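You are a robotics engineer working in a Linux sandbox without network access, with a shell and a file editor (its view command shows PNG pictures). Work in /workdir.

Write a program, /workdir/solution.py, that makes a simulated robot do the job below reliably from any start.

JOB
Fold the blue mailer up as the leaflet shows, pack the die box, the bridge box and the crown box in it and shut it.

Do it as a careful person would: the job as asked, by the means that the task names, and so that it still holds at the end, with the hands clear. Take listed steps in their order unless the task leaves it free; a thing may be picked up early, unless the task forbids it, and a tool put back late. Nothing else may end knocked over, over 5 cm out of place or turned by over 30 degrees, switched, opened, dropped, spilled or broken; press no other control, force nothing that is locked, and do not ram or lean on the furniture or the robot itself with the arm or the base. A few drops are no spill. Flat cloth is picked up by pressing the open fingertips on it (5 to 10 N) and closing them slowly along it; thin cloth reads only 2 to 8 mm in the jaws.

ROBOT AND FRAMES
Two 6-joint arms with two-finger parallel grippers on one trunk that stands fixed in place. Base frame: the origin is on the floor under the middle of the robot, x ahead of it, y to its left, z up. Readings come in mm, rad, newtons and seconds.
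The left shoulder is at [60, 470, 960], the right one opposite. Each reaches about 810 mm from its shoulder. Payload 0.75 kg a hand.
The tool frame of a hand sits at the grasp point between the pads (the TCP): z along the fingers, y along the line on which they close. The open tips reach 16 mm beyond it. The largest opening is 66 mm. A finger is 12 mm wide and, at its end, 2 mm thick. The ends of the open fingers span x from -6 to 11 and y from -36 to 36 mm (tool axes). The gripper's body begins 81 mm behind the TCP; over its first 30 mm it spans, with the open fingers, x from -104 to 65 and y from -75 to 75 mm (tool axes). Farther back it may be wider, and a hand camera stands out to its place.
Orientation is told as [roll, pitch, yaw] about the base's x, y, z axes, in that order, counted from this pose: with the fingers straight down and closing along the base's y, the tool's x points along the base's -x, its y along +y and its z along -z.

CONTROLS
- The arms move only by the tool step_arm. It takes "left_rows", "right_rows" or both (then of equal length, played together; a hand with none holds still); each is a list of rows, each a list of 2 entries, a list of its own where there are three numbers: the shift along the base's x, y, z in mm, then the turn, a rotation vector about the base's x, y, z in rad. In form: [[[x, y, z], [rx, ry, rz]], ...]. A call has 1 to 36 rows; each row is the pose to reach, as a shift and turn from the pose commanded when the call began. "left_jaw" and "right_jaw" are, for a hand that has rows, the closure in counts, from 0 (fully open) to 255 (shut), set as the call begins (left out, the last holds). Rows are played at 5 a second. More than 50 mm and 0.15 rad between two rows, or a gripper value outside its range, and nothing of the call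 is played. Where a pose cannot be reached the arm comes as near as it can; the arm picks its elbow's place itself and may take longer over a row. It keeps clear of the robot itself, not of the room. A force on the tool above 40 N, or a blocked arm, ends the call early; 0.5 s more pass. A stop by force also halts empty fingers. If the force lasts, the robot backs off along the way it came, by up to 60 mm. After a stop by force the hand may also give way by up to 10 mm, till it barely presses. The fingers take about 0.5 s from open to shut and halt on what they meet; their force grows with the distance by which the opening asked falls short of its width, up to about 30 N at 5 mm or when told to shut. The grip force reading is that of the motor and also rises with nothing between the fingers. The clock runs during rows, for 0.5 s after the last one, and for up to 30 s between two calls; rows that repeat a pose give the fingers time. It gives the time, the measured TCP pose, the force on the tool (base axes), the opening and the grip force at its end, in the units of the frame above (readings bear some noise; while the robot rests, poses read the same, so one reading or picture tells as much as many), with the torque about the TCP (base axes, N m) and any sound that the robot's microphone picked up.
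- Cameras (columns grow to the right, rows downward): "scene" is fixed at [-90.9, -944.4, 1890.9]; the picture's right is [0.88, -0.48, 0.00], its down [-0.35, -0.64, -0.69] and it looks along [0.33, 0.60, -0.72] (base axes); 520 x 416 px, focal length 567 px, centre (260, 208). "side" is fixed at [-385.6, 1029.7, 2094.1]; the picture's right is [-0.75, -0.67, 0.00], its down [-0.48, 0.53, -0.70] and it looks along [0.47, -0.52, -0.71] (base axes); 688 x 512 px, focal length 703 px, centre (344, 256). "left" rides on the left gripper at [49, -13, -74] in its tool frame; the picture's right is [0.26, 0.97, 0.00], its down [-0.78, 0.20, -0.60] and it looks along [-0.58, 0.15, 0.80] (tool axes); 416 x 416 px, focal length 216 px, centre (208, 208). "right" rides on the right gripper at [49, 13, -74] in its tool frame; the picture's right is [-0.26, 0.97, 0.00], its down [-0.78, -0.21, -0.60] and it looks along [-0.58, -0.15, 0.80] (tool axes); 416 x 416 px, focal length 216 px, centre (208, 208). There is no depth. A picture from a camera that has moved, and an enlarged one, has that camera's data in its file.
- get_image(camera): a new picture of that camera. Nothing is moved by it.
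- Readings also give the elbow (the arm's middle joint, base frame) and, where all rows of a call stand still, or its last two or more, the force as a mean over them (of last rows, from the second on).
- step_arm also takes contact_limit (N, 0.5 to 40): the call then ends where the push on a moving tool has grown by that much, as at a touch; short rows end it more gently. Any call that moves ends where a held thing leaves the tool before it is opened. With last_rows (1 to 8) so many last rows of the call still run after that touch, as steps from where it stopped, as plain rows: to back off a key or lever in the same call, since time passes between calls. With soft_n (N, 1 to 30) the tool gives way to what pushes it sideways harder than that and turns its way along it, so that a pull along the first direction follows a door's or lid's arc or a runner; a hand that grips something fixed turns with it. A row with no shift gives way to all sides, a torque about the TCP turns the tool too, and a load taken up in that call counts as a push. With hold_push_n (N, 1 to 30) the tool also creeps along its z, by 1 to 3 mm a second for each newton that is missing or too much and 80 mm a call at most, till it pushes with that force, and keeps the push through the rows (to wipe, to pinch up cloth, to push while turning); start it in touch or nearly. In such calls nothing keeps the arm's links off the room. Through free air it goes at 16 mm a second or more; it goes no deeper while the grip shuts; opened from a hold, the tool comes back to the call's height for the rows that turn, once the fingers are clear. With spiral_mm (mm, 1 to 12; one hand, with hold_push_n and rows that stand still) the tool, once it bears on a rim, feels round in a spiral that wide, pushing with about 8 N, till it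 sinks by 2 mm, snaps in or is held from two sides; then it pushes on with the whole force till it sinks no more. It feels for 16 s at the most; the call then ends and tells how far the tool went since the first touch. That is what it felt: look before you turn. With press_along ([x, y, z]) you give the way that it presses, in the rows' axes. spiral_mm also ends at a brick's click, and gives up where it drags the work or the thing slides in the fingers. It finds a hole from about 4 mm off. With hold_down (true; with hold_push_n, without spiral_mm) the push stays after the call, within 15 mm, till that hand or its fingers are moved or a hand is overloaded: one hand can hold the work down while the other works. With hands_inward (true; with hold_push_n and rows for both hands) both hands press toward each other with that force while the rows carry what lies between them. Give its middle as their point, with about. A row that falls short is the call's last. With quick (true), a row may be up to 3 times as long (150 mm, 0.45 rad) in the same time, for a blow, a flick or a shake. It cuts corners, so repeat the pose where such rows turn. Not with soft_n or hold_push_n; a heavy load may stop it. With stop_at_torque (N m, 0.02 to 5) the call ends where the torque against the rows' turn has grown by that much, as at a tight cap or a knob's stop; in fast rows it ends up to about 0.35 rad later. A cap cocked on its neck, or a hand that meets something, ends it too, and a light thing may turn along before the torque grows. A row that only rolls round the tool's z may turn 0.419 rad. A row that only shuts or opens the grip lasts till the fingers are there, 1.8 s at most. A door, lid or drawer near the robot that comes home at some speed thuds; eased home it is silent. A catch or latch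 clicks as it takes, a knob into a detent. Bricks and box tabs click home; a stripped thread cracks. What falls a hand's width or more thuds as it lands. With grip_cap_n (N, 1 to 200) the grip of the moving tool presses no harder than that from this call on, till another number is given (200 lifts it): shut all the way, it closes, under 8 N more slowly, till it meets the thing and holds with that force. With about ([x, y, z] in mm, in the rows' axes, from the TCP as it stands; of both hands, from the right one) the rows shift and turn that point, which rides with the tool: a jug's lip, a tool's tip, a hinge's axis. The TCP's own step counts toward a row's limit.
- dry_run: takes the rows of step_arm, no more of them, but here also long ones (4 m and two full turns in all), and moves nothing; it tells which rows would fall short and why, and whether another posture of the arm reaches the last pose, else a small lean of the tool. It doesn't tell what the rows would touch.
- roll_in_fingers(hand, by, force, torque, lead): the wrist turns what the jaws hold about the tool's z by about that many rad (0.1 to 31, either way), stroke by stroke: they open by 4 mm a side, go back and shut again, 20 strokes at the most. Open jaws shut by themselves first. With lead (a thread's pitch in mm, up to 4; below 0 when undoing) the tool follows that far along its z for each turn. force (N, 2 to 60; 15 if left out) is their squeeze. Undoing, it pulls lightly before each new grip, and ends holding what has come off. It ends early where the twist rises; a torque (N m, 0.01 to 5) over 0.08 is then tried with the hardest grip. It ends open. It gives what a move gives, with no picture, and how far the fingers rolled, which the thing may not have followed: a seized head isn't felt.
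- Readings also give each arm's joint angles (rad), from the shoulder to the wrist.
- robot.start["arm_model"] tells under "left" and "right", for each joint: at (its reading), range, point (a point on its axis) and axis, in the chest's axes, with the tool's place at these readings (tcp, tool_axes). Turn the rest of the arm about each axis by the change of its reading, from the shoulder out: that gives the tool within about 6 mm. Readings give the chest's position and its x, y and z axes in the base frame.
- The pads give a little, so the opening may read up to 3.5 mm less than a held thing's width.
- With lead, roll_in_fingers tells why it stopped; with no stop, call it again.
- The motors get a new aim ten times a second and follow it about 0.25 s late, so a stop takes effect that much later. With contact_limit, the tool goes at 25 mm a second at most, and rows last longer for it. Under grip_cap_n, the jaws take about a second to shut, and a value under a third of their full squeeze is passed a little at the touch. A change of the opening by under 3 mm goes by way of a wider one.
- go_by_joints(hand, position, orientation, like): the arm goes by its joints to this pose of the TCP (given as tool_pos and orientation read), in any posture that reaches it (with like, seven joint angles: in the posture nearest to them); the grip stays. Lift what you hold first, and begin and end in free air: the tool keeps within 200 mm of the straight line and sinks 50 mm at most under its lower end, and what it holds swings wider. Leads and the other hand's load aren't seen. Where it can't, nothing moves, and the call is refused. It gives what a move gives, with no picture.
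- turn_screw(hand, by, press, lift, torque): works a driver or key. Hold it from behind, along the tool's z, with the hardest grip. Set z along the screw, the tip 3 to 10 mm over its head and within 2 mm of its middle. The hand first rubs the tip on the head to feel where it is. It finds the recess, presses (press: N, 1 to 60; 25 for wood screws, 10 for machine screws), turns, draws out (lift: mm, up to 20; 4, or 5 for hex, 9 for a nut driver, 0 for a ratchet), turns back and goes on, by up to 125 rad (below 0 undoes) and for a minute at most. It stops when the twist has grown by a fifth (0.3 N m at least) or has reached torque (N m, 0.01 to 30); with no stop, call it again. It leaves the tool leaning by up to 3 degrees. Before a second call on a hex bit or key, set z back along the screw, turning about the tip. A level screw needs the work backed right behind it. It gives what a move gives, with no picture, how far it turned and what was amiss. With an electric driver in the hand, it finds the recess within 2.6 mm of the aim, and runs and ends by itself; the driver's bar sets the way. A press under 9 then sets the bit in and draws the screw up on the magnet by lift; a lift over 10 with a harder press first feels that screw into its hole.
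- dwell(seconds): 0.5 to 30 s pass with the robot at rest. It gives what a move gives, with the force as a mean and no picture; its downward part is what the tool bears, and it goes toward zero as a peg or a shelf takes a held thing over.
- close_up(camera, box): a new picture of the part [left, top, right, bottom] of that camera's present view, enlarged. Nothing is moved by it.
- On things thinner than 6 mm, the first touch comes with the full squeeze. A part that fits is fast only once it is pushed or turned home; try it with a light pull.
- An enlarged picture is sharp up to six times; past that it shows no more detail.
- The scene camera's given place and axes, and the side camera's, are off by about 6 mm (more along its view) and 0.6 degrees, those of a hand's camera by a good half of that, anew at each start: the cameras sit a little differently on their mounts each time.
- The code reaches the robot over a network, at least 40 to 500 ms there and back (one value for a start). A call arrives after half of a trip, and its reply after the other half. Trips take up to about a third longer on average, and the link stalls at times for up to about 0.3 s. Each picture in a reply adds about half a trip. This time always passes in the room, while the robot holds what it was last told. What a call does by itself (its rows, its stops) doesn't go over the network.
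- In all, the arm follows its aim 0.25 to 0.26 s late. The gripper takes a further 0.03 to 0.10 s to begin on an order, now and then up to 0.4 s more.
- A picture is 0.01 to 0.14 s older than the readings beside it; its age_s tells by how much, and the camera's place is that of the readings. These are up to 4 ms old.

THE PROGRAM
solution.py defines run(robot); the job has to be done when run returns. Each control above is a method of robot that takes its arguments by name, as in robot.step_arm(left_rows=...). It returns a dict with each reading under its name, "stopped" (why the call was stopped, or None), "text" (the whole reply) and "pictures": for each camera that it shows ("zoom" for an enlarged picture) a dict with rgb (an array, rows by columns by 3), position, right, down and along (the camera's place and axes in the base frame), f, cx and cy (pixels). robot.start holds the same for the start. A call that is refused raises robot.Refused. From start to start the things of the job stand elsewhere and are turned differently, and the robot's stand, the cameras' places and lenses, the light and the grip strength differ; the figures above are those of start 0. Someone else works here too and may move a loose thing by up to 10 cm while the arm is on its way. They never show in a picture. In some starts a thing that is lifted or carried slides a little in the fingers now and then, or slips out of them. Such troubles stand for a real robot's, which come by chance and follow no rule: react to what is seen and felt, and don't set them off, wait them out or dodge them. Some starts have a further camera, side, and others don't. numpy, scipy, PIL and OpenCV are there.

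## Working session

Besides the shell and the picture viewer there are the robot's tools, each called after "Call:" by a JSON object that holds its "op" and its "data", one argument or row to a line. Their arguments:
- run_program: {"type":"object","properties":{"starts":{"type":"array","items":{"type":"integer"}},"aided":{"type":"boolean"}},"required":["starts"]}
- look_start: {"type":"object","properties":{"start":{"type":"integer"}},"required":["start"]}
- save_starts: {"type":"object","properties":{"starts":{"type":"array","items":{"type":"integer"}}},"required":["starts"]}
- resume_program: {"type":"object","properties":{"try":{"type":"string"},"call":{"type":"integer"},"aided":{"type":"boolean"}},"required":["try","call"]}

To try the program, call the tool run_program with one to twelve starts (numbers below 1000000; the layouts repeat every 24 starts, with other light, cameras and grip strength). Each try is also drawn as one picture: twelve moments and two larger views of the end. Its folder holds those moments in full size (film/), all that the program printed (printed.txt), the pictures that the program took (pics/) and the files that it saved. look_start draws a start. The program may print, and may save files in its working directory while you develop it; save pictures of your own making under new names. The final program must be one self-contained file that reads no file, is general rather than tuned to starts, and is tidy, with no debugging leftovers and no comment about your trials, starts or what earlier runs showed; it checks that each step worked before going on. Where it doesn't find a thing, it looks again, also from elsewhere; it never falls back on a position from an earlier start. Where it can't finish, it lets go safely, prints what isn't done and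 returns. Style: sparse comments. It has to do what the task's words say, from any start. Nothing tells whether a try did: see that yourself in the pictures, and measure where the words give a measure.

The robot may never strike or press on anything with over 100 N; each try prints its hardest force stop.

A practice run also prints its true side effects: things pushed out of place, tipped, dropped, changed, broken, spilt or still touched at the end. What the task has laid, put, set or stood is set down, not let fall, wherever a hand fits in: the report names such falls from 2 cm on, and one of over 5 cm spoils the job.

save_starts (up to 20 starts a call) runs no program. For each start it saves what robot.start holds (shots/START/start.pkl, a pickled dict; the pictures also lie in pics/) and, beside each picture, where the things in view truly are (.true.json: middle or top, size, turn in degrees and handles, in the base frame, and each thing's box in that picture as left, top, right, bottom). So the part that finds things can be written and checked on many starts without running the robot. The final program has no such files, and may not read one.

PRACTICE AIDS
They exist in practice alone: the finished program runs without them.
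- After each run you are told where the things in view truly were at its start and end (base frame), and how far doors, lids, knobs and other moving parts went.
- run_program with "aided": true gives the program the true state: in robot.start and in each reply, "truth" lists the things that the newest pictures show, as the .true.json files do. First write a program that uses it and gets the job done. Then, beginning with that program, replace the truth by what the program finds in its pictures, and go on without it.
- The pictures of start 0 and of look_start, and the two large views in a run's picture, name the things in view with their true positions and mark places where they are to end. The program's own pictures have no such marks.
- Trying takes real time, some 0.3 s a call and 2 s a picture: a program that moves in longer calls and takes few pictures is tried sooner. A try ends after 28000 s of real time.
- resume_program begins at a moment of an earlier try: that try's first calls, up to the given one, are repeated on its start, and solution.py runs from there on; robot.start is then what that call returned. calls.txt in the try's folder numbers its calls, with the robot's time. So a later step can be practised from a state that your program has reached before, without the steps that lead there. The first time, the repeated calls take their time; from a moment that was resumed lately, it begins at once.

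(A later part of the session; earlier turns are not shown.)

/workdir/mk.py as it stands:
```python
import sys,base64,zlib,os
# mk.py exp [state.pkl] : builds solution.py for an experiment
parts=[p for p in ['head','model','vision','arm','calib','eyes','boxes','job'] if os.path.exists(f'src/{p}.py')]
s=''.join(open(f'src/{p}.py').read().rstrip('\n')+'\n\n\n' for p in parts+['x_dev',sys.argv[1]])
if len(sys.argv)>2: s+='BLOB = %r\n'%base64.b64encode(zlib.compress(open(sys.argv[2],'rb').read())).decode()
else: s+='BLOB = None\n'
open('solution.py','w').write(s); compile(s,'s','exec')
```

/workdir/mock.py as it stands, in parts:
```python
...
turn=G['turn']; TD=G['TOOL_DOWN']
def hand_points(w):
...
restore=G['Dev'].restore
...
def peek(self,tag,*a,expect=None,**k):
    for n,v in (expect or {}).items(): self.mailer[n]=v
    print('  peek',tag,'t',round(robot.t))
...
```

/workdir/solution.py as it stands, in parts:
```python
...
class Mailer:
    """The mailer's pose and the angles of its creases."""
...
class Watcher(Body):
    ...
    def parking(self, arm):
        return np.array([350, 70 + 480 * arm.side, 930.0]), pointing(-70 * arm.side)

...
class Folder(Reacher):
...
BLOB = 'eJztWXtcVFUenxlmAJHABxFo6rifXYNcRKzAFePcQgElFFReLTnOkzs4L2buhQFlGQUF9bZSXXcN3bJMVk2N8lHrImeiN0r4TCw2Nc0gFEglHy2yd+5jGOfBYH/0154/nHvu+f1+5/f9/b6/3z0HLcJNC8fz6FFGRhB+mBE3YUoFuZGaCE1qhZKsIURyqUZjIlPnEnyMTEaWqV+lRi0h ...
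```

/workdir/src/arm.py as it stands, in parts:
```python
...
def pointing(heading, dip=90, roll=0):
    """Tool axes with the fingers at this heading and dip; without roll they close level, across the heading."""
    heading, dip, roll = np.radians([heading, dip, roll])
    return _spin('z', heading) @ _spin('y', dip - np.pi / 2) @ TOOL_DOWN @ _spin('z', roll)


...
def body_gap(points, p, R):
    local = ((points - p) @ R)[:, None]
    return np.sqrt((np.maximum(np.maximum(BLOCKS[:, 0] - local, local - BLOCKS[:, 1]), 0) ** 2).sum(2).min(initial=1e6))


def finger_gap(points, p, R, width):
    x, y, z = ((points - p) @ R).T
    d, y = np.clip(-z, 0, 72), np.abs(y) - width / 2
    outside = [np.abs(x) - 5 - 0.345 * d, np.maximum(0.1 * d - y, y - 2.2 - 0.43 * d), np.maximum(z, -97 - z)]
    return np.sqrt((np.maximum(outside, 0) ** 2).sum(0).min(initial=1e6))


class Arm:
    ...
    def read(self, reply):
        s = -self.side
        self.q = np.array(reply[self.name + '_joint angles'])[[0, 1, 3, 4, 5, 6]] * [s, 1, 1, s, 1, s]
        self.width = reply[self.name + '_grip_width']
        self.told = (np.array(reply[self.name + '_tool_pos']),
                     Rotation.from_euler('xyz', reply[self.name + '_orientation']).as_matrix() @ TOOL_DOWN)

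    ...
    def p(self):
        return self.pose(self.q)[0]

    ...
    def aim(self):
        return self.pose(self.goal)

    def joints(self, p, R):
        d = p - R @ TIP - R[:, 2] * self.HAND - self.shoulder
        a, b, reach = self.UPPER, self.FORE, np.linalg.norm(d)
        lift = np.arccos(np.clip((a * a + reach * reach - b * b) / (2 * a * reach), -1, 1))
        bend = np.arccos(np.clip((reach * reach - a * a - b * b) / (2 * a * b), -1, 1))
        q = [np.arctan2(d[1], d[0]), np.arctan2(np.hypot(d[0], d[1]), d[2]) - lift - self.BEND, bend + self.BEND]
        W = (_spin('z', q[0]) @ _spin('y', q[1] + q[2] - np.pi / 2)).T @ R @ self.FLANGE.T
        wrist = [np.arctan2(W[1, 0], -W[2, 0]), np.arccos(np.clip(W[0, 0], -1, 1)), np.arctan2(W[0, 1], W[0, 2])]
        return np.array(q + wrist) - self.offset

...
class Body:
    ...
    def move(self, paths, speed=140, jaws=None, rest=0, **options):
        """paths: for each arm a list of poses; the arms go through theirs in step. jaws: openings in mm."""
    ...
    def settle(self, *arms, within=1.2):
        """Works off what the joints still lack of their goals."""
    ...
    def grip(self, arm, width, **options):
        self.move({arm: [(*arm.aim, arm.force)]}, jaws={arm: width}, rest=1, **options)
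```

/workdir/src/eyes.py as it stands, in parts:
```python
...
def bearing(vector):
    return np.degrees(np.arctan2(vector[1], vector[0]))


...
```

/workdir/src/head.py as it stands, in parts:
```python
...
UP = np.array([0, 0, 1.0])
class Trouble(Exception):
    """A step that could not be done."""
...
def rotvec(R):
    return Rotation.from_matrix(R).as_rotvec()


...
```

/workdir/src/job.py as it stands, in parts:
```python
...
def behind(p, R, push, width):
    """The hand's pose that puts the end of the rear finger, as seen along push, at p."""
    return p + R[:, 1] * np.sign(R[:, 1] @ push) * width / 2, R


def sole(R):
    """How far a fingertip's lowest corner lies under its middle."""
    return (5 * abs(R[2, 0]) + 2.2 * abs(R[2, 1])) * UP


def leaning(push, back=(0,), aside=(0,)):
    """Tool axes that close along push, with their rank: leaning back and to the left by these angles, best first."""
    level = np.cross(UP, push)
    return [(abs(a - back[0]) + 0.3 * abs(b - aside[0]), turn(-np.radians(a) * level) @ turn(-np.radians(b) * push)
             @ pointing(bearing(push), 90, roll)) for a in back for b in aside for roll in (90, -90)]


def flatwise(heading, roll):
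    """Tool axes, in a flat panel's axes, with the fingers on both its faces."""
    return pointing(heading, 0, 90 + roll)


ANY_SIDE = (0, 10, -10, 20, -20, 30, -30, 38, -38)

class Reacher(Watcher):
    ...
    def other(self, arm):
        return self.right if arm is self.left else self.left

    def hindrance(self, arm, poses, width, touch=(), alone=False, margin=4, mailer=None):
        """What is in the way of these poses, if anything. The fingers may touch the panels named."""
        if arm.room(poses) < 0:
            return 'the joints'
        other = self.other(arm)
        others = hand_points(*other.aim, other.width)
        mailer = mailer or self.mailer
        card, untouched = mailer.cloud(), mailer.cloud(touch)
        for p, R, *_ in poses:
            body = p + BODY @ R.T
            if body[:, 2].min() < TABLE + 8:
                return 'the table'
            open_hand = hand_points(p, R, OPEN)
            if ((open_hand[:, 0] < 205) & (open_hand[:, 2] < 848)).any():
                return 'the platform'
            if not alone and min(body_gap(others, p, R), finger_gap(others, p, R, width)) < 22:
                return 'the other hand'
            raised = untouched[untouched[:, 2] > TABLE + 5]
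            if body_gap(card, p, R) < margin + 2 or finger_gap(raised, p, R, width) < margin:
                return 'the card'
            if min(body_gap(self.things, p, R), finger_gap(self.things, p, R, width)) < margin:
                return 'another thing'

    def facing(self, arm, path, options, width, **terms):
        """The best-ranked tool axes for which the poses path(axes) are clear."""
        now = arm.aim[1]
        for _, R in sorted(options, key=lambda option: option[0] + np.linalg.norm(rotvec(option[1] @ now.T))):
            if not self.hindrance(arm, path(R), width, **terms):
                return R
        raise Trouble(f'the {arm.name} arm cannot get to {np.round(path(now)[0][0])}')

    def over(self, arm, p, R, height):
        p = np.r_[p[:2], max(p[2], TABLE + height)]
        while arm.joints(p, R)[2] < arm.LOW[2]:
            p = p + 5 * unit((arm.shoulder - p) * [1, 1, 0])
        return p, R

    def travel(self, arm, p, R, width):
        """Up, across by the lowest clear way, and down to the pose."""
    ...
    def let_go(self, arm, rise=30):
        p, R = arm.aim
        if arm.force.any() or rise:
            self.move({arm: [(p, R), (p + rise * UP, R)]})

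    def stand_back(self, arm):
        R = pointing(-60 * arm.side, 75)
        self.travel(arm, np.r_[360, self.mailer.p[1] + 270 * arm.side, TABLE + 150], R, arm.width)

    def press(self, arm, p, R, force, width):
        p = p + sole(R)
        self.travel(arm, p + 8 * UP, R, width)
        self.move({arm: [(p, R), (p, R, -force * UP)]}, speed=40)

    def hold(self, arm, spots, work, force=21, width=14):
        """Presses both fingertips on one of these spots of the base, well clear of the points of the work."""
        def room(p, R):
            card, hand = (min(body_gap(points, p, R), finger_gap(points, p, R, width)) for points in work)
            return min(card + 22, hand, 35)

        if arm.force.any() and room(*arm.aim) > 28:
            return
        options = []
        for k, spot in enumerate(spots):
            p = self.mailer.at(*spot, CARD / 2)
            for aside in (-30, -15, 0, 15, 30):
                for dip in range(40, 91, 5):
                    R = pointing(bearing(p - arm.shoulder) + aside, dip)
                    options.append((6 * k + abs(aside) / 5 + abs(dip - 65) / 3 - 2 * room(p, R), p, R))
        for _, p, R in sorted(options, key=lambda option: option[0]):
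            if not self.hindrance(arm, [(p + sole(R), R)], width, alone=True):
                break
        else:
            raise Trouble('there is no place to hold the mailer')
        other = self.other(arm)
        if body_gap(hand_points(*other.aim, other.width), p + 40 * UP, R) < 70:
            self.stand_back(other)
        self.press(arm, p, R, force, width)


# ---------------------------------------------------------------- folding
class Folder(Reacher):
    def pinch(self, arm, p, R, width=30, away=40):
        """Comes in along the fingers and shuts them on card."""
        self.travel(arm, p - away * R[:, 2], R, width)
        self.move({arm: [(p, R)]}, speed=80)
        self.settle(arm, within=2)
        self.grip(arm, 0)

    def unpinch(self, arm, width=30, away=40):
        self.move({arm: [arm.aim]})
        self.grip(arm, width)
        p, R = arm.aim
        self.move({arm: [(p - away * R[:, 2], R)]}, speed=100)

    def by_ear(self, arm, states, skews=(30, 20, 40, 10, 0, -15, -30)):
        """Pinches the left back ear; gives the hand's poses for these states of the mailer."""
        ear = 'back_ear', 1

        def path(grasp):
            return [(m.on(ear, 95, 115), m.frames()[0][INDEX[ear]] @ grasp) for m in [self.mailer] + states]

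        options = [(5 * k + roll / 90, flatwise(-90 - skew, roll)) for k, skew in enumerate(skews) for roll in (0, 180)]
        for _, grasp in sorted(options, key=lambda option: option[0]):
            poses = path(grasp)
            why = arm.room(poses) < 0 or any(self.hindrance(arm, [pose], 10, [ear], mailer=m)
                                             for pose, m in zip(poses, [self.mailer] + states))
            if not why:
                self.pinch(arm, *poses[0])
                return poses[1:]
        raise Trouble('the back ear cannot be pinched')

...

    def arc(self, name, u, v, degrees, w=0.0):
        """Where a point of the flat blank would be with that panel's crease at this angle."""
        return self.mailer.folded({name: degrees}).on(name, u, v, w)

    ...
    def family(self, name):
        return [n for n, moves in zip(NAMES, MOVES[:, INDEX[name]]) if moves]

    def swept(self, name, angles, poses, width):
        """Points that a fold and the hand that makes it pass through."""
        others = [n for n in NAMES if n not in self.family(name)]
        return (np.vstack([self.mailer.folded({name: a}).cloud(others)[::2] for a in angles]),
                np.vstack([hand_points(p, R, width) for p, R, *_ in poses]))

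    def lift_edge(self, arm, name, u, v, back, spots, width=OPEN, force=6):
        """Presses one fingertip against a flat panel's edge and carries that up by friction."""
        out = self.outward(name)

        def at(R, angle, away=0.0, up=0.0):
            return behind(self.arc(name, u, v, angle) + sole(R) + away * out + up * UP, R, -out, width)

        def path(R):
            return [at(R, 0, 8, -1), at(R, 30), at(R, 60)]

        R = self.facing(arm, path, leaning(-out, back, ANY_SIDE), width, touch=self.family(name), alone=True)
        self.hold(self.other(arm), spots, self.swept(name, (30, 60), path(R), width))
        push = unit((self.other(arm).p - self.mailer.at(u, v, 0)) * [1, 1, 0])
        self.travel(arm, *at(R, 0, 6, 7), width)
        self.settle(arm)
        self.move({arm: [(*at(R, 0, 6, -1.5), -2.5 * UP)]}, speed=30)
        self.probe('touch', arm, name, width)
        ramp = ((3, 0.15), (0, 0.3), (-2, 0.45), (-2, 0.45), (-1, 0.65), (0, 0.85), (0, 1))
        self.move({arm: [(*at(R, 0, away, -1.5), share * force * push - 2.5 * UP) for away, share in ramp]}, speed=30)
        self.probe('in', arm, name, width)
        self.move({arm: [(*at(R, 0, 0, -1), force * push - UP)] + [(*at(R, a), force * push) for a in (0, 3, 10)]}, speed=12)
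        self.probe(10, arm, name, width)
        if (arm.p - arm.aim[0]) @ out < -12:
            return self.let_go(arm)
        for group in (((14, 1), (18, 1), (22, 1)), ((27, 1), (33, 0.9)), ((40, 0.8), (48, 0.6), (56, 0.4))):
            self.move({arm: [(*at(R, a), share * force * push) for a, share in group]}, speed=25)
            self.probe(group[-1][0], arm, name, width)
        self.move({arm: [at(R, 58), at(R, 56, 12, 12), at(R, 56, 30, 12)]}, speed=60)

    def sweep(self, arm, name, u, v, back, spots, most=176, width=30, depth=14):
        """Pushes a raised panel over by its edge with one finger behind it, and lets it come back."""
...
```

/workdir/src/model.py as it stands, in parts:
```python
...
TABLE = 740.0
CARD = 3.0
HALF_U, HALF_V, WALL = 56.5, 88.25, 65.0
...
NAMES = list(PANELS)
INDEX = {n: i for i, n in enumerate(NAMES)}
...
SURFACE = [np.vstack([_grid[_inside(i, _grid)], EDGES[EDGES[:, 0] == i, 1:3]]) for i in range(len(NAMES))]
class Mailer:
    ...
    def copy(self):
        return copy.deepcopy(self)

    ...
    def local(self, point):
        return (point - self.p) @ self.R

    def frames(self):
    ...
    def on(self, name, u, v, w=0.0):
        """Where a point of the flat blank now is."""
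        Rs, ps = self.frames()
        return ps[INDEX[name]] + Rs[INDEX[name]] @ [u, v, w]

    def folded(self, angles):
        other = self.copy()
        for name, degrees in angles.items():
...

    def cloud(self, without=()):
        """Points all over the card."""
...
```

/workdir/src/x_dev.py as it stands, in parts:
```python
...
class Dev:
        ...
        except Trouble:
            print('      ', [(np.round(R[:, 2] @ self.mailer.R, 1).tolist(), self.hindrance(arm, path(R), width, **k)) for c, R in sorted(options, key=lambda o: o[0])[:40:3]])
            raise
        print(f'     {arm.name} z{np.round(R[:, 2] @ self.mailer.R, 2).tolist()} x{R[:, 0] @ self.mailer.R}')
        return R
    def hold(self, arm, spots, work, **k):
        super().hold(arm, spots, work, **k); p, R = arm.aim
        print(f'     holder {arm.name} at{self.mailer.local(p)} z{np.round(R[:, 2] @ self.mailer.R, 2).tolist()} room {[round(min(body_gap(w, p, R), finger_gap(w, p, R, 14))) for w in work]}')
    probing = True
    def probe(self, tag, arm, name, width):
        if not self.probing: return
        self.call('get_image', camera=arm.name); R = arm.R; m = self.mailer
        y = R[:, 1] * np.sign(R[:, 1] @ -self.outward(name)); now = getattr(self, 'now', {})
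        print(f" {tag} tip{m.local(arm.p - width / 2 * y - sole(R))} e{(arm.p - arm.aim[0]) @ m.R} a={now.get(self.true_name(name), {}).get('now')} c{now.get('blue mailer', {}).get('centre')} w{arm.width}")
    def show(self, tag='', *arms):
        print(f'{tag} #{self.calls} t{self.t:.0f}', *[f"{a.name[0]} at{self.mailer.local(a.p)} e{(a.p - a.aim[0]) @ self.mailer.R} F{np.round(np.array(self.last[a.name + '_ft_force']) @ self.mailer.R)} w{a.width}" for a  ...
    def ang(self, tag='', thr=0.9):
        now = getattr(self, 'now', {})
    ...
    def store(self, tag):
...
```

View /workdir/pics/m1.png

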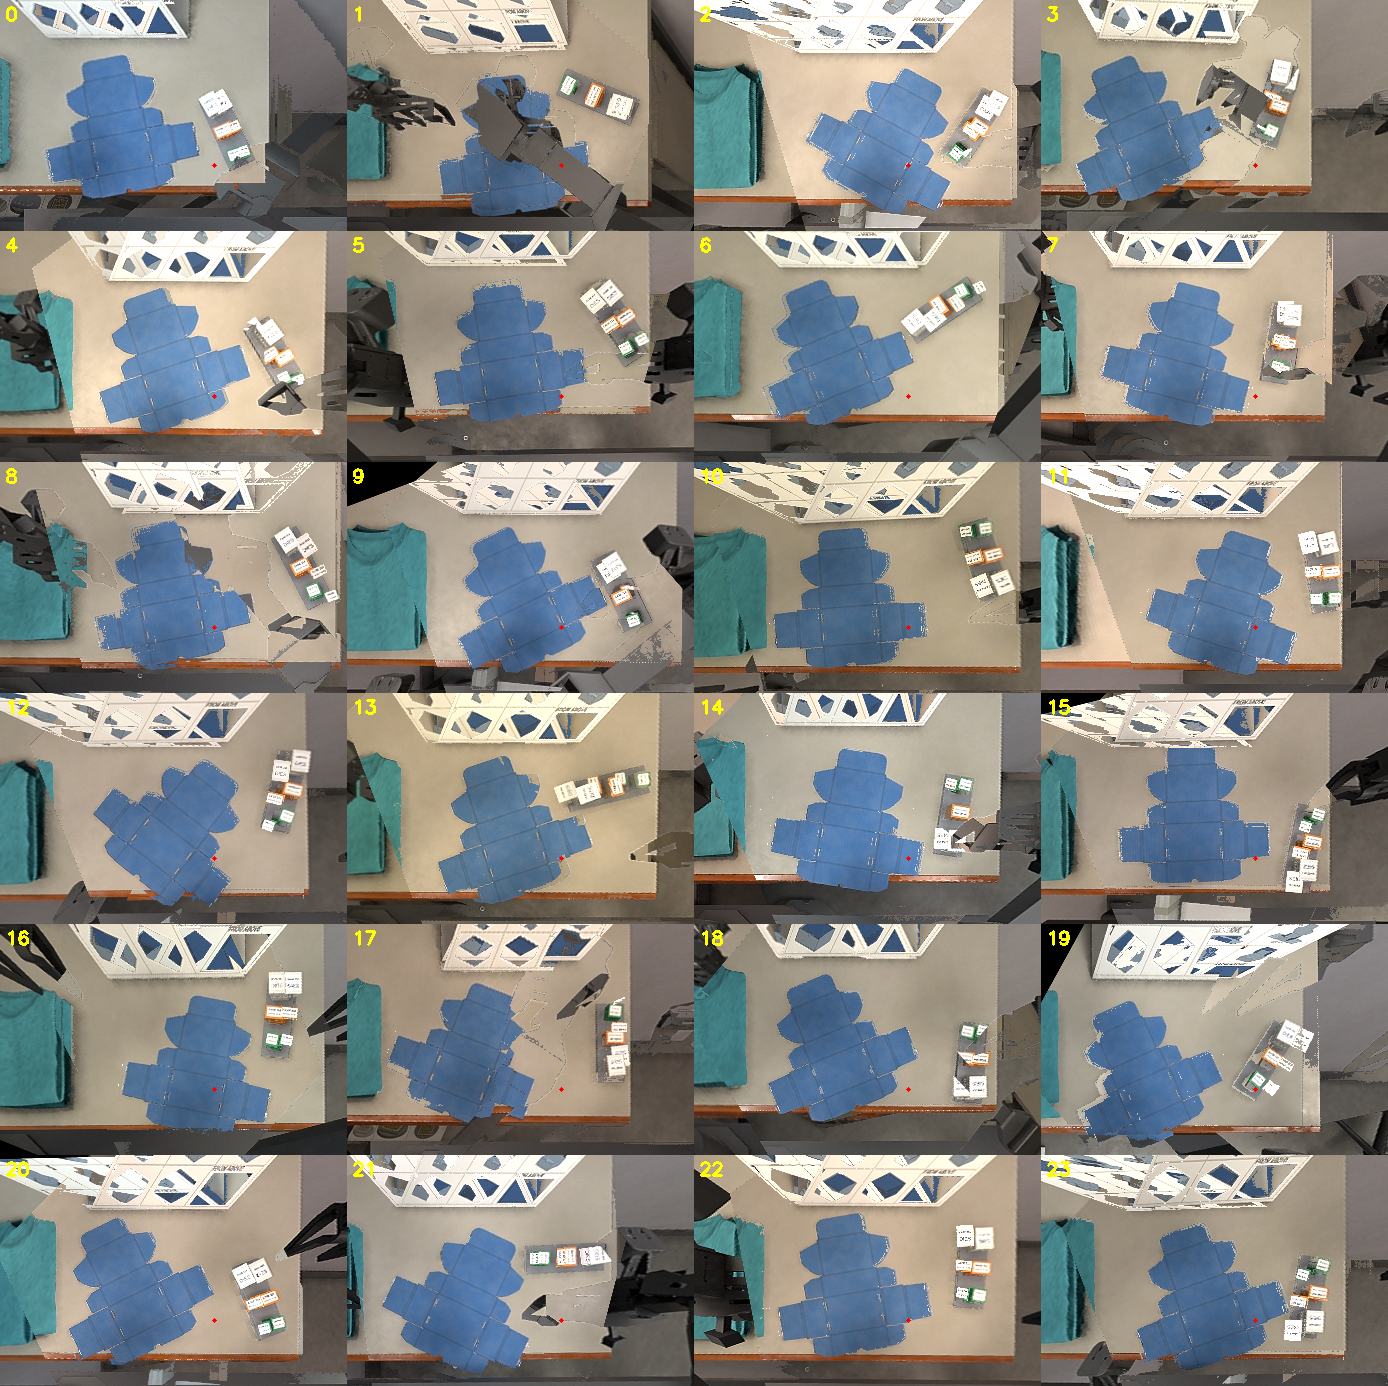

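```bash
cd /workdir
python - <<'E'
s=open('src/job.py').read()
a=s.index("    def by_ear(self"); b=s.index("    def arc(self")
new='''    def carry(self, arm, name, spots, headings, states, holds=(), width=30, speed=90):
        """Pinches a panel at one of these spots and takes it through these states of the mailer.

        headings: ways that the fingers may point in the flat panel, best first."""
        def path(spot, grasp):
            return [(m.on(name, *spot), m.frames()[0][INDEX[name]] @ grasp) for m in states]

        options = [(10 * i + 4 * k + np.linalg.norm(rotvec(path(spot, grasp)[0][1] @ arm.aim[1].T)), spot, grasp)
                   for i, spot in enumerate(spots) for k, heading in enumerate(headings)
                   for grasp in (flatwise(heading, 0), flatwise(heading, 180))]
        for _, spot, grasp in sorted(options, key=lambda option: option[0]):
            poses = path(spot, grasp)
            first = self.mailer.on(name, *spot), poses[0][1]
            why = arm.room([first] + poses) < 0 and 'the joints' or self.hindrance(arm, [first], width, [name], alone=True)
            for pose, m in zip(poses, states):
                why = why or self.hindrance(arm, [pose], 3, NAMES, alone=True, mailer=m)
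            self.why(why, spot, poses)
            if not why:
                break
        else:
            raise Trouble(f'the {arm.name} arm cannot get hold of the {name}')
        others = [n for n in NAMES if n not in self.family(name)]
        work = np.vstack([m.cloud(others) for m in states]), np.vstack([hand_points(*pose, width) for pose in poses])
        self.hold(self.other(arm), holds, work)
        self.travel(arm, first[0] - 35 * first[1][:, 2], first[1], width)
        self.move({arm: [first, poses[0]]}, speed=80)
        self.settle(arm, within=2)
        self.grip(arm, 0)
        self.probe('pinched', arm, name, 0)
        self.move({arm: poses}, speed=speed)
        self.probe('carried', arm, name, 0)
        self.mailer = states[-1]
        return poses

    def between(self, start, end, steps):
        """States of the mailer on the way from some crease angles to others."""
        return [self.mailer.folded({name: start.get(name, self.mailer[name]) * (1 - t) + end[name] * t for name in end})
                for t in np.linspace(0, 1, steps + 1)]

    def shift(self, arm, x, y, yaw):
        """Slides the blank to this place by its ear."""
        m, states = self.mailer, []
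        spin = (yaw - m.yaw + np.pi) % (2 * np.pi) - np.pi
        for t, up in ((0, 0), (0.05, 2), (0.5, 2), (1, 2), (1, 0)):
            states.append(m.copy())
            states[-1].p, states[-1].R = m.p + np.r_[t * ([x, y] - m.p[:2]), up], turn(t * spin * UP) @ m.R
        self.carry(arm, ('back_ear', 1), [(95, 115)], (-90, -75, -105, -60, -120), states)
        self.unpinch(arm)

    def twist_ear(self, arm, s, holds):
        ear = 'front_ear', s
        states = self.between({'front': 88}, {'front': 88, ear: 158}, 8)
        poses = self.carry(arm, ear, [(-100, 123 * s)], (0, -15 * s, 15 * s), states, holds, width=26)
        self.move({arm: poses[:3:-1]})
        self.unpinch(arm, 16, 35)

    def raise_flap(self, arm, s, holds):
        inner, outer = ('inner', s), ('outer', s)
        start = max(42 - self.mailer[outer] - self.mailer['top', s], self.mailer[inner])
        states = self.between({inner: start}, {outer: 66, inner: -self.mailer['top', s]}, 5)
        poses = self.carry(arm, inner, [(0, 208 * s)], [-90 * s + k for k in ANY_SIDE], states, holds, speed=60)
        self.move({arm: poses[:2:-1]})
        self.unpinch(arm)

    def raise_back(self, arm):
        """Stands the back wall up by its left ear, and keeps hold of that."""
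        ear = 'back_ear', 1
        states = self.between({}, {'back': 25, ear: 50}, 2) + self.between({'back': 46, ear: 48}, {'back': 89, ear: 45}, 3)
        self.carry(arm, ear, [(97, 116)], (-120, -130, -110, -140), states, speed=70)

    def roll(self, arm, s, width=46):
        """Pushes a raised side over its wall with the leading finger, straddles the wall and squeezes it home."""
        m, inward = self.mailer, -s * self.mailer.R[:, 1]
        edge = m.local(m.on(('inner', s), 0, 223.2 * s))
        x0, z0 = HALF_V - s * edge[1], edge[2]
        way = [(x0 - 22, z0 - 22), (x0 - 5, z0 - 22), (-62, 90), (-25, 100), (12, 93), (28, 76), (31, 58), (30, 24)]

        def at(R, x, z, gap=width):
            return behind(m.at(-6, s * (HALF_V - x), z), R, -inward, gap)

        def path(R):
            return [at(R, *point) for point in way]

        sides = [('outer', s), ('top', s), ('inner', s), ('front_ear', s), ('back_ear', s)]
        done = m.folded({('outer', s): 90, ('top', s): 90, ('inner', s): 90})
        options = leaning(inward, (10, 15, 5, 20, 25), [s * -k for k in (15, 20, 25, 10, 30, 38)])
        R = self.facing(arm, path, options, width, touch=sides, mailer=done)
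        self.travel(arm, *at(R, x0 - 22, z0 + 10), width)
        poses = path(R)
        for a, b in ((0, 4), (4, 6), (6, 7), (7, 8)):
            self.move({arm: poses[a:b]}, speed=70)
            self.probe(way[b - 1], arm, ('inner', s), -width)
            self.peek('roll')
        self.move({arm: [at(R, 22, 20, 32)]}, jaws={arm: 32})
        self.move({arm: [at(R, 8, 20, 9)]}, jaws={arm: 0}, rest=2, speed=40)
        self.probe('shut', arm, ('inner', s), 0)
        self.peek('roll', expect={('outer', s): 90, ('top', s): 90, ('inner', s): 90})
        self.unpinch(arm, 30, 60)

'''
s=s[:a]+new+s[b:]
a=s.index("    def pinch(self"); b=s.index("    def unpinch(self")
s=s[:a]+s[b:]
s=s.replace('''        if arm.force.any() and room(*arm.aim) > 28:
            return
''','''        if not spots:
            return self.stand_back(arm) if room(*arm.aim) < 35 else self.let_go(arm, 30 * arm.force.any())
        if arm.force.any() and room(*arm.aim) > 28 and min(np.hypot(*(self.mailer.local(arm.p)[:2] - spot)) for spot in spots) < 15:
            return
''')
open('src/job.py','w').write(s)
d=open('src/x_dev.py').read()
d=d.replace("    probing = True\n","""    def why(self, why, spot, poses):
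        print('      ', why or 'OK', spot, poses[0][1][:, 2] @ self.mailer.R, poses[-1][1][:, 2] @ self.mailer.R, poses[-1][1][:, 0] @ self.mailer.R)
    probing = True
""")
open('src/x_dev.py','w').write(d)
E
cat > src/e11.py <<'E'
class X(Dev, Folder): pass
def run(robot):
    b = X.__new__(X).restore(robot, BLOB); L, R = b.arms
    b.peek('s')
    e = ('back_ear', -1); sp = [(20, -20), (0, 0), (0, -40), (-30, -40)]
    b.lift_edge(L, e, 84, -137.3, (15, 10, 5, 0), sp); b.peek('lift', expect={e: 15})
    if b.mailer[e] > 4: b.sweep(L, e, 84, -137.3, (15, 10, 5, 0), sp); b.peek('sweep', expect={e: 86})
    b.store('ears')
    sp = [(35, -40), (35, -65), (0, -110)]
    b.lift_edge(L, 'front', -121.5, 25, (20, 15, 10, 5), [(0, 0), (20, -20), (0, -40)]); b.peek('lift', expect={'front': 15})
    if b.mailer['front'] > 4: b.sweep(L, 'front', -121.5, 35, (20, 15, 10, 5), sp); b.peek('sweep', expect={'front': 86})
    b.store('front')
    if b.mailer['front'] < 60: return
    for s in (1, -1):
        b.twist_ear(L, s, [(20, -60), (0, -120), (10, -195)]); b.peek('twist', expect={('front_ear', s): 78})
    b.store('twisted')
    if hasattr(robot, 'cmd'): rest(b)
def rest(b):
    L, R = b.arms; sp = [(0, -65), (0, -40)]
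    b.lift_edge(R, ('inner', -1), 0, -223.2, (30, 25, 20, 35), sp); b.peek('lift', expect={('inner', -1): 25})
    b.raise_flap(R, -1, sp); b.peek('raise', expect={('inner', -1): 25, ('outer', -1): 30})
    b.shift(L, 350, 130, 0.1); b.peek('shift')
    b.raise_back(L); b.peek('back')
    b.roll(R, -1)
E
python mk.py e11 runs/032_start22/state_dragged.pkl; python mock.py
```

```text
  peek s t 0
     left z[0.34, 0.24, -0.91] x[ 0.9 -0.1  0.3]
     holder right at[-30.  -40.    5.3] z[0.75, 0.17, -0.64] room [94, 11]
   MOCK call 75 hands 21 apart
   MOCK call 76 hands 20 apart
   MOCK call 77 hands 19 apart
   MOCK call 78 hands 20 apart
  peek lift t 23
     left z[0.5, 0.22, -0.84] x[ 0.9 -0.1  0.5]
   MOCK call 83 right body on table 724
     holder right at[-0.   0.   5.3] z[0.56, 0.53, -0.64] room [62, 0]
   MOCK call 87 hands 12 apart
   MOCK call 88 hands 16 apart
   MOCK call 89 hands 19 apart
   MOCK call 90 hands 8 apart
   MOCK call 91 hands 11 apart
   MOCK call 92 hands 9 apart
  peek sweep t 50
     left z[0.27, 0.62, -0.74] x[-0.2  0.8  0.6]
   MOCK call 93 hands 17 apart
   MOCK call 94 right body on table 721
   MOCK call 94 right body near front
   MOCK call 94 right body near ('front_ear', -1)
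     holder right at[-0.   0.   5.3] z[0.56, 0.53, -0.64] room [0, 0]
   MOCK call 98 hands 8 apart
   MOCK call 99 hands 5 apart
   MOCK call 100 hands 4 apart
   MOCK call 101 hands 2 apart
   MOCK call 102 hands 8 apart
   MOCK call 103 hands 2 apart
   MOCK call 104 hands 7 apart
   MOCK call 105 hands 3 apart
  peek lift t 80
     left z[0.07, 0.62, -0.79] x[-0.1  0.8  0.6]
   MOCK call 106 right body near front
   MOCK call 106 hands 3 apart
   MOCK call 107 right body on table 721
   MOCK call 107 right body near front
   MOCK call 107 right body near ('front_ear', -1)
     holder right at[ 35.  -40.    5.3] z[0.59, 0.49, -0.64] room [0, 0]
   MOCK call 111 hands 14 apart
   MOCK call 112 hands 3 apart
   MOCK call 113 hands 6 apart
   MOCK call 114 hands 5 apart
   MOCK call 115 hands 7 apart
   MOCK call 116 hands 3 apart
  peek sweep t 107
       the joints (-100, 123) [ 0.  0. -1.] [ 0.  0. -1.] [ 0.4 -0.9  0. ]Traceback (most recent call last):
  File "/workdir/mock.py", line 74, in <module>
    G['run'](robot)
    ~~~~~~~~^^^^^^^
  File "solution.py", line 1245, in run
    b.twist_ear(L, s, [(20, -60), (0, -120), (10, -195)]); b.peek('twist', expect={('front_ear', s): 78})
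    ~~~~~~~~~~~^^^^^^^^^^^^^^^^^^^^^^^^^^^^^^^^^^^^^^^^^^
  File "solution.py", line 1024, in twist_ear
    poses = self.carry(arm, ear, [(-100, 123 * s)], (0, -15 * s, 15 * s), states, holds, width=26)
  File "solution.py", line 987, in carry
    why = why or self.hindrance(arm, [pose], 3, NAMES, alone=True, mailer=m)
                 ~~~~~~~~~~~~~~^^^^^^^^^^^^^^^^^^^^^^^^^^^^^^^^^^^^^^^^^^^^^
  File "solution.py", line 876, in hindrance
    card, untouched = mailer.cloud(), mailer.cloud(touch)
                                      ~~~~~~~~~~~~^^^^^^^
  File "solution.py", line 189, in cloud
    return np.vstack([p + uv @ R[:, :2].T for name, uv, R, p in zip(NAMES, SURFACE, *self.frames())
           ~~~~~~~~~^^^^^^^^^^^^^^^^^^^^^^^^^^^^^^^^^^^^^^^^^^^^^^^^^^^^^^^^^^^^^^^^^^^^^^^^^^^^^^^
                      if name not in without])
                      ^^^^^^^^^^^^^^^^^^^^^^^^
    return _nx.concatenate(arrs, 0, dtype=dtype, casting=casting)
           ~~~~~~~~~~~~~~~^^^^^^^^^^^^^^^^^^^^^^^^^^^^^^^^^^^^^^^
ValueError: need at least one array to concatenate
```

```bash
cd /workdir; python - <<'E'
s=open('src/job.py').read()
a=s.index("    def facing(self"); b=s.index("    def over(self")
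s=s[:a]+s[b:]
a=s.index("    def hold(self"); b=s.index("# ---------------------------------------------------------------- folding")
s=s[:a]+'''    def stances(self, arm, spots):
        """Poses, best first, in which both fingertips press on one of these spots of the flat card."""
        options = []
        for k, spot in enumerate(spots):
            p = self.mailer.at(*spot, CARD / 2)
            if arm.force.any() and np.linalg.norm(p - arm.p) < 15:
                options.append((-9, arm.aim))
            for aside in (-40, -20, 0, 20, 40):
                for dip in range(35, 91, 5):
                    R = pointing(bearing(p - arm.shoulder) + aside, dip)
                    if arm.room([(p, R)]) > 0:
                        options.append((6 * k + abs(aside) / 5 + abs(dip - 65) / 3, (p + sole(R), R)))
        return [pose for _, pose in sorted(options, key=lambda option: option[0])
                if not self.hindrance(arm, [pose], HOLDING, alone=True)]

    def arrange(self, arm, options, plan, width, moved, spots):
        """Takes the best option whose plan (hand poses, the mailer's states) is clear and leaves the other hand room.

        That hand is put to press on one of the spots, or stands back if there are none; with None it stays."""
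        other, clear = self.other(arm), {}
        stances = self.stances(other, spots) if spots else [other.aim] if spots is None else [None]
        options = [option for _, option in sorted(options, key=lambda option: option[0])]
        still = [name for name in NAMES if name not in moved]

        def work(option):
            poses, states = plan(option)
            why = arm.room(poses) < 0 and 'the joints'
            for pose, m in zip(poses, states):
                why = why or self.hindrance(arm, [pose], width, moved, alone=True, mailer=m)
            self.why(why, poses)
            return not why and (np.vstack([m.cloud(still)[::2] for m in states]), np.vstack([hand_points(*pose[:2], width) for pose in poses]))

        def gap(pose, card, hand):
            return min(min(body_gap(points, *pose), finger_gap(points, *pose, HOLDING)) + bonus
                       for points, bonus in ((card, 20 if spots else 99), (hand, 0)))

        for need in (35, 22):
            for k, option in enumerate(options):
                if k not in clear:
                    clear[k] = work(option)
                for stance in stances if clear[k] else ():
                    if stance is None:
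                        if gap(other.aim, *clear[k]) < 60:
                            self.stand_back(other)
                        self.let_go(other, 30 * other.force.any())
                        return option
                    if gap(stance, *clear[k]) > need:
                        self.chosen(arm, plan(option)[0], stance, gap(stance, *clear[k]))
                        if spots and not (other.force.any() and np.allclose(stance[0], other.aim[0])):
                            self.press(other, *stance)
                        return option
        raise Trouble(f'the hands cannot get at the {moved[0]}')


'''+s[b:]
a=s.index("    def press(self"); b=s.index("    def stances(self")
s=s[:a]+'''    def press(self, arm, p, R, force=21):
        other = self.other(arm)
        if body_gap(hand_points(*other.aim, other.width), p + 40 * UP, R) < 70:
            self.stand_back(other)
        self.travel(arm, p + 8 * UP, R, HOLDING)
        self.move({arm: [(p, R), (p, R, -force * UP)]}, speed=40)

'''+s[b:]
s=s.replace("ANY_SIDE = (","HOLDING = 14\nANY_SIDE = (")
s=s.replace('''        card, untouched = mailer.cloud(), mailer.cloud(touch)
''','''        card, raised = mailer.cloud(), mailer.cloud(touch)
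        raised = raised[raised[:, 2] > TABLE + 5]
''').replace('''            raised = untouched[untouched[:, 2] > TABLE + 5]
''','')
# carry
a=s.index("        def path(spot, grasp):"); b=s.index("        self.travel(arm, first[0] - 35")
s=s[:a]+'''        def plan(option):
            spot, grasp = option
            poses = [(m.on(name, *spot), m.frames()[0][INDEX[name]] @ grasp) for m in states]
            return [(self.mailer.on(name, *spot), poses[0][1])] + poses, [self.mailer] + states

        options = [(10 * i + 4 * k + arm.swing(plan((spot, grasp))[0][0][1]), (spot, grasp))
                   for i, spot in enumerate(spots) for k, heading in enumerate(headings)
                   for grasp in (flatwise(heading, 0), flatwise(heading, 180))]
        first, *poses = plan(self.arrange(arm, options, plan, 6, [name, *touch], holds))[0]
'''+s[b:]
s=s.replace("states, holds=(), width=30, speed=90):","states, holds=(), touch=(), width=30, speed=90):")
s=s.replace("states, holds, width=26)","states, holds, ['front'], width=26)")
# roll
a=s.index("        def path(R):\n            return [at(R, *point) for point in way]"); b=s.index("        self.travel(arm, *at(R, x0 - 22, z0 + 10)")
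s=s[:a]+'''        def plan(R):
            return [at(R, *point) for point in way], [done] * len(way)

        sides = [('inner', s), ('top', s), ('outer', s), ('front_ear', s), ('back_ear', s)]
        done = m.folded({name: 90 for name in sides})
        options = leaning(arm, inward, (10, 15, 5, 20, 25), [s * -k for k in (15, 20, 25, 10, 30, 38)])
        R = self.arrange(arm, options, plan, width, sides, holds)
'''+s[b:]
s=s.replace("def roll(self, arm, s, width=46)","def roll(self, arm, s, holds, width=46)").replace("        poses = path(R)\n        for a, b in","        poses = plan(R)[0]\n        for a, b in")
a=s.index("    def swept(self"); b=s.index("    def lift_edge(self")
s=s[:a]+s[b:]
s=s.replace('''        def path(R):
            return [at(R, 0, 8, -1), at(R, 30), at(R, 60)]

        R = self.facing(arm, path, leaning(-out, back, ANY_SIDE), width, touch=self.family(name), alone=True)
        self.hold(self.other(arm), spots, self.swept(name, (30, 60), path(R), width))
''','''        def plan(R):
            return [at(R, 0, 8, -1), at(R, 30), at(R, 60)], [self.mailer.folded({name: a}) for a in (0, 30, 60)]

        R = self.arrange(arm, leaning(arm, -out, back, ANY_SIDE), plan, width, self.family(name), spots)
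''')
s=s.replace('''        def path(R):
            return [at(R, start, 8), at(R, 60), at(R, 110), at(R, most)]

        R = self.facing(arm, path, leaning(-out, back, ANY_SIDE), width, touch=self.family(name), alone=True)
        self.hold(self.other(arm), spots, self.swept(name, (50, 90, 130, most), path(R), width))
''','''        def plan(R):
            angles = start, 50, 90, 130, most
            return [at(R, a, 8 * (a == start)) for a in angles], [self.mailer.folded({name: a}) for a in angles]

        R = self.arrange(arm, leaning(arm, -out, back, ANY_SIDE), plan, width, self.family(name), spots)
''')
a=s.index("def leaning("); b=s.index("def flatwise(")
s=s[:a]+'''def leaning(arm, push, back=(0,), aside=(0,)):
    """Tool axes that close along push, with their rank: leaning back and to the left by these angles, best first."""
    level = np.cross(UP, push)
    axes = [(abs(a - back[0]) + 0.3 * abs(b - aside[0]), turn(-np.radians(a) * level) @ turn(-np.radians(b) * push)
             @ pointing(bearing(push), 90, roll)) for a in back for b in aside for roll in (90, -90)]
    return [(rank + arm.swing(R), R) for rank, R in axes]


'''+s[b:]
open('src/job.py','w').write(s)
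s=open('src/arm.py').read()
s=s.replace("    def joints(self, p, R):","    def swing(self, R):\n        return np.linalg.norm(rotvec(R @ self.aim[1].T))\n\n    def joints(self, p, R):")
open('src/arm.py','w').write(s)
s=open('src/model.py').read()
s=s.replace("""        return np.vstack([p + uv @ R[:, :2].T for name, uv, R, p in zip(NAMES, SURFACE, *self.frames())
                          if name not in without])""","""        return np.vstack([p + uv[:0 if name in without else None] @ R[:, :2].T
                          for name, uv, R, p in zip(NAMES, SURFACE, *self.frames())])""")
open('src/model.py','w').write(s)
d=open('src/x_dev.py').read()
a=d.index("    def facing(self"); b=d.index("    probing = True")
d=d[:a]+'''    whys = []
    def why(self, why, poses): self.whys = self.whys + [why]
    def chosen(self, arm, poses, stance, gap):
        m = self.mailer; f = lambda v: np.round(v @ m.R, 2).tolist()
        print(f"     {arm.name} z{f(poses[0][1][:, 2])}>{f(poses[-1][1][:, 2])} x{poses[0][1][:, 0] @ m.R} other at{m.local(stance[0])} z{f(stance[1][:, 2])} gap {gap:.0f}")
    def arrange(self, *a):
        self.whys = []
        try: return super().arrange(*a)
        except Trouble:
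            import collections; print('      ', collections.Counter(self.whys), len(self.stances(self.other(a[0]), a[-1] or []))); raise
'''+d[b:]
open('src/x_dev.py','w').write(d)
E
sed -i 's/b.roll(R, -1)/b.roll(R, -1, None)/' src/e11.py
python mk.py e11 runs/032_start22/state_dragged.pkl; time python mock.py 2>&1 | tail -50
```

```text
  peek s t 0
     left z[0.34, 0.24, -0.91]>[0.34, 0.24, -0.91] x[-0.9  0.1 -0.3] other at[-30.  -40.    5.3] z[0.71, 0.3, -0.64] gap 38
  peek lift t 27
     left z[0.34, 0.16, -0.93]>[0.34, 0.16, -0.93] x[-0.9  0.1 -0.3] other at[-30.  -40.    5.3] z[0.77, 0.04, -0.64] gap 41
  peek sweep t 38
       Counter({'the joints': 38, 'the platform': 18, None: 16}) 6
Traceback (most recent call last):
  File "/workdir/mock.py", line 74, in <module>
    G['run'](robot)
    ~~~~~~~~^^^^^^^
  File "solution.py", line 1245, in run
    b.lift_edge(L, 'front', -121.5, 25, (20, 15, 10, 5), [(0, 0), (20, -20), (0, -40)]); b.peek('lift', expect={'front': 15})
    ~~~~~~~~~~~^^^^^^^^^^^^^^^^^^^^^^^^^^^^^^^^^^^^^^^^^^^^^^^^^^^^^^^^^^^^^^^^^^^^^^^^
  File "solution.py", line 1105, in lift_edge
    R = self.arrange(arm, leaning(arm, -out, back, ANY_SIDE), plan, width, self.family(name), spots)
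  File "solution.py", line 1170, in arrange
    try: return super().arrange(*a)
                ~~~~~~~~~~~~~~~^^^^
  File "solution.py", line 986, in arrange
    raise Trouble(f'the hands cannot get at the {moved[0]}')
sol.Trouble: the hands cannot get at the front
real	0m3.421s
user	0m3.278s
sys	0m0.286s
```

```bash
cd /workdir; nproc; cat > fmap.py <<'E'
import sys, itertools, multiprocessing as mp, os
os.environ['OMP_NUM_THREADS']='1'
exec(open('solution.py').read())
import pickle
class Found(Exception): pass
class Rb: start=pickle.load(open('shots/22/start.pkl','rb'))
class Y(Dev, Folder):
    def chosen(self, arm, poses, stance, gap): raise Found(poses, stance, gap, arm)
    def arrange(self, *a): return Folder.arrange(self, *a)
    def stand_back(self, arm): raise Found(None, None, 99, arm)
    def let_go(self, *a): raise Found(None, None, 99, None)
exec(open(sys.argv[1]).read())
def one(pose):
    b=Y.__new__(Y).restore(Rb, BLOB); out=[]
    for a in b.arms: a.offset=np.zeros(6); a.goal=a.joints(*b.parking(a))
    for tag,state,f in STAGES:
        b.mailer=Mailer(pose[0],pose[1],np.radians(pose[2])).folded(state)
        try: f(b,*b.arms); r='??'
        except Trouble: r='--'
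        except Found as e:
            poses,st,gap,arm=e.args
            if poses is None: r='ok'
            else: r=f'{np.degrees(np.arcsin(-poses[0][1][2,2])):.0f}'+('!' if gap<35 else '')+f'/{b.mailer.local(st[0])[1]:.0f}'
        out.append(r.ljust(9))
    return ' '.join(f'{v:4d}' for v in pose)+'  '+''.join(out)
with mp.Pool(os.cpu_count()) as p:
    print(' '*16+''.join(s[0].ljust(9) for s in STAGES)); print('\n'.join(p.map(one,POSES,1)))
E
cat > f1.py <<'E'
POSES=list(itertools.product((395,),(140,185,235,285),(-30,-15,0,15)))
el,er=('back_ear',1),('back_ear',-1); A={el:86}; B={el:86,er:86}; C={**B,'front':86}; D={**C,('front_ear',1):78,('front_ear',-1):78}
STAGES=[('earL',{},lambda b,L,R:b.lift_edge(L,el,84,137.3,(20,15,25,10),[(20,20),(0,0),(0,-40),(0,-70),(0,-120)])),
('earR.R',A,lambda b,L,R:b.lift_edge(R,er,84,-137.3,(25,20,30,15),[(84,-40),(40,-30),(0,0)])),
('earRsw',{**A,er:15},lambda b,L,R:b.sweep(R,er,84,-137.3,(25,20,30,15),[(40,30),(0,0),(0,40)])),
('earR.L',A,lambda b,L,R:b.lift_edge(L,er,84,-137.3,(15,10,5,0),[(20,-20),(0,0),(0,-40),(-30,-40)])),
('fr.L',B,lambda b,L,R:b.lift_edge(L,'front',-121.5,25,(20,15,10,5),[(0,0),(20,-20),(0,-40),(0,-70)])),
('frsw.L',{**B,'front':15},lambda b,L,R:b.sweep(L,'front',-121.5,35,(20,15,10,5),[(35,-40),(35,-65),(0,-120)])),
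('twL',C,lambda b,L,R:b.twist_ear(L,1,[(20,-60),(0,-120),(10,-195)])),
('twR',C,lambda b,L,R:b.twist_ear(L,-1,[(20,-60),(0,-120),(10,-195)])),
('twR.R',C,lambda b,L,R:b.twist_ear(R,-1,[(20,60),(0,120)])),
('flapR',D,lambda b,L,R:b.lift_edge(R,('inner',-1),0,-223.2,(30,25,20,35),[(0,-65),(0,-40),(0,0)])),
('raiseR',{**D,('inner',-1):25},lambda b,L,R:b.raise_flap(R,-1,[(0,-50),(0,0),(0,40)])),
('back',D,lambda b,L,R:b.raise_back(L))]
E
time python fmap.py f1.py
```

```text
2
                earL     earR.R   earRsw   earR.L   fr.L     frsw.L   twL      twR      twR.R    flapR    raiseR   back     
 395  140  -30  70/0     65/-30   65/30    90!/-40  75/-70   62!/-40  88/-195  75/-195  --       65/0     39/0     --       
 395  140  -15  70/20    65/-30   63/30    79/-40   80/-40   --       88/-195  75/-195  --       60/-65   42/0     --       
 395  140    0  70/20    63/0     52/30    68/-40   85/-40   --       88/-195  75/-195  --       60/-65   42/-50   --       
 395  140   15  70/20    58/0     --       69/-40   85/-70   --       88/-195  75!/-195 --       60/-65   42/-50   --       
 395  185  -30  70/-40   65/0     --       --       62/-40   62!/-120 88/-120  75/-195  --       59/-40   39/0     --       
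 395  185  -15  70/-40   65/-30   --       --       80/-40   --       88/-120  75/-195  --       60/-40   42/0     ok       
 395  185    0  70/-40   52/0     --       72/-40   85/-70   --       88/-120  75/-195  --       60/-65   42/-50   --       
 395  185   15  70/-40   46/0     --       65/-40   85/-70   --       88/-195  75!/-195 --       60/-65   41/-50   --       
 395  235  -30  70/-70   60/0     --       --       62/-70   62!/-120 88/-120  75/-195  --       59/-40   39/0     ok       
 395  235  -15  70/-70   --       --       --       80/-70   --       88/-120  75/-195  --       60/0     41/0     ok       
 395  235    0  70/-70   --       --       --       85/-70   --       88/-120  75/-195  --       60/-65   42/-50   ok       
 395  235   15  70/-70   --       --       --       --       --       88/-195  75!/-195 --       59/-65   39/-50   ok       
 395  285  -30  70/-120  --       --       --       --       --       88/-120  75/-195  --       59/0     --       ok       
 395  285  -15  70/-120  --       --       --       --       --       88/-120  75/-195  --       60/-40   --       ok       
 395  285    0  70/-120  --       --       --       --       --       88/-120  75/-195  --       60/-65   --       ok       
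 395  285   15  --       --       --       --       --       --       88/-195  75!/-195 --       54/-65   --       ok       
real	0m47.457s
user	1m31.191s
sys	0m0.445s
```

```bash
cd /workdir; sed -i "s/        except Trouble: r='--'/        except Trouble: r='-'+''.join(sorted({(w or 'the H')[4] for w in b.whys})) /; s/        try: f(b,\*b.arms)/        b.whys=[]\n        try: f(b,*b.arms)/" fmap.py
cat >> f1.py <<'E'
STAGES=[s for s in STAGES if s[0] in ('frsw.L','back','earRsw')]
POSES=list(itertools.product((395,),(140,185),(-15,0,15)))
E
python fmap.py f1.py
cat > t11.py <<'E'
exec(open('solution.py').read())
import pickle
class Rb: start=pickle.load(open('shots/22/start.pkl','rb'))
b=X.__new__(X).restore(Rb,BLOB); L,R=b.arms; L.offset[:]=0
b.mailer=Mailer(395,140,np.radians(-15)).folded({('back_ear',1):86}); ear='back_ear',1
states = b.between({}, {'back': 25, ear: 50}, 2) + b.between({'back': 46, ear: 48}, {'back': 89, ear: 45}, 3)
for h in (-120,):
  for roll in (0,180):
    for m in states: print(h,roll,m['back'],m[ear],np.round(L.joints(m.on(ear,97,116), m.frames()[0][INDEX[ear]]@flatwise(h,roll)),2).tolist())
E
python t11.py
```

```text
                earRsw   frsw.L   back     
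 395  140  -15  63/30    -Hjp     -j       
 395  140    0  52/30    -jp      -j       
 395  140   15  -j       -jp      -j       
 395  185  -15  -j       -Hjp     ok       
 395  185    0  -j       -jp      -j       
 395  185   15  -j       -jp      -j       
-120 0 0.0 86.0 [-0.47, 1.37, 0.2, -0.19, 2.07, 2.9]
-120 0 12.5 68.0 [-0.38, 1.0, 0.91, -0.37, 1.53, -3.04]
-120 0 25.0 50.0 [-0.27, 0.87, 1.23, -0.62, 1.3, -2.57]
-120 0 46.0 48.00000000000001 [-0.26, 0.65, 1.67, -0.85, 0.89, -2.1]
-120 0 60.333333333333336 47.0 [-0.26, 0.56, 1.9, -1.2, 0.69, -1.6]
-120 0 74.66666666666666 46.0 [-0.25, 0.54, 2.09, -1.71, 0.66, -0.92]
-120 0 89.0 45.0 [-0.24, 0.6, 2.22, -2.13, 0.84, -0.33]
-120 180 0.0 86.0 [-0.47, 1.38, 0.2, -0.19, 2.06, -0.24]
-120 180 12.5 68.0 [-0.38, 1.03, 0.85, -0.37, 1.56, 0.09]
-120 180 25.0 50.0 [-0.28, 0.89, 1.19, -0.62, 1.31, 0.56]
-120 180 46.0 48.00000000000001 [-0.27, 0.66, 1.64, -0.83, 0.9, 1.02]
-120 180 60.333333333333336 47.0 [-0.26, 0.56, 1.88, -1.18, 0.69, 1.51]
-120 180 74.66666666666666 46.0 [-0.25, 0.53, 2.08, -1.69, 0.66, 2.18]
-120 180 89.0 45.0 [-0.24, 0.58, 2.22, -2.13, 0.82, 2.79]
```

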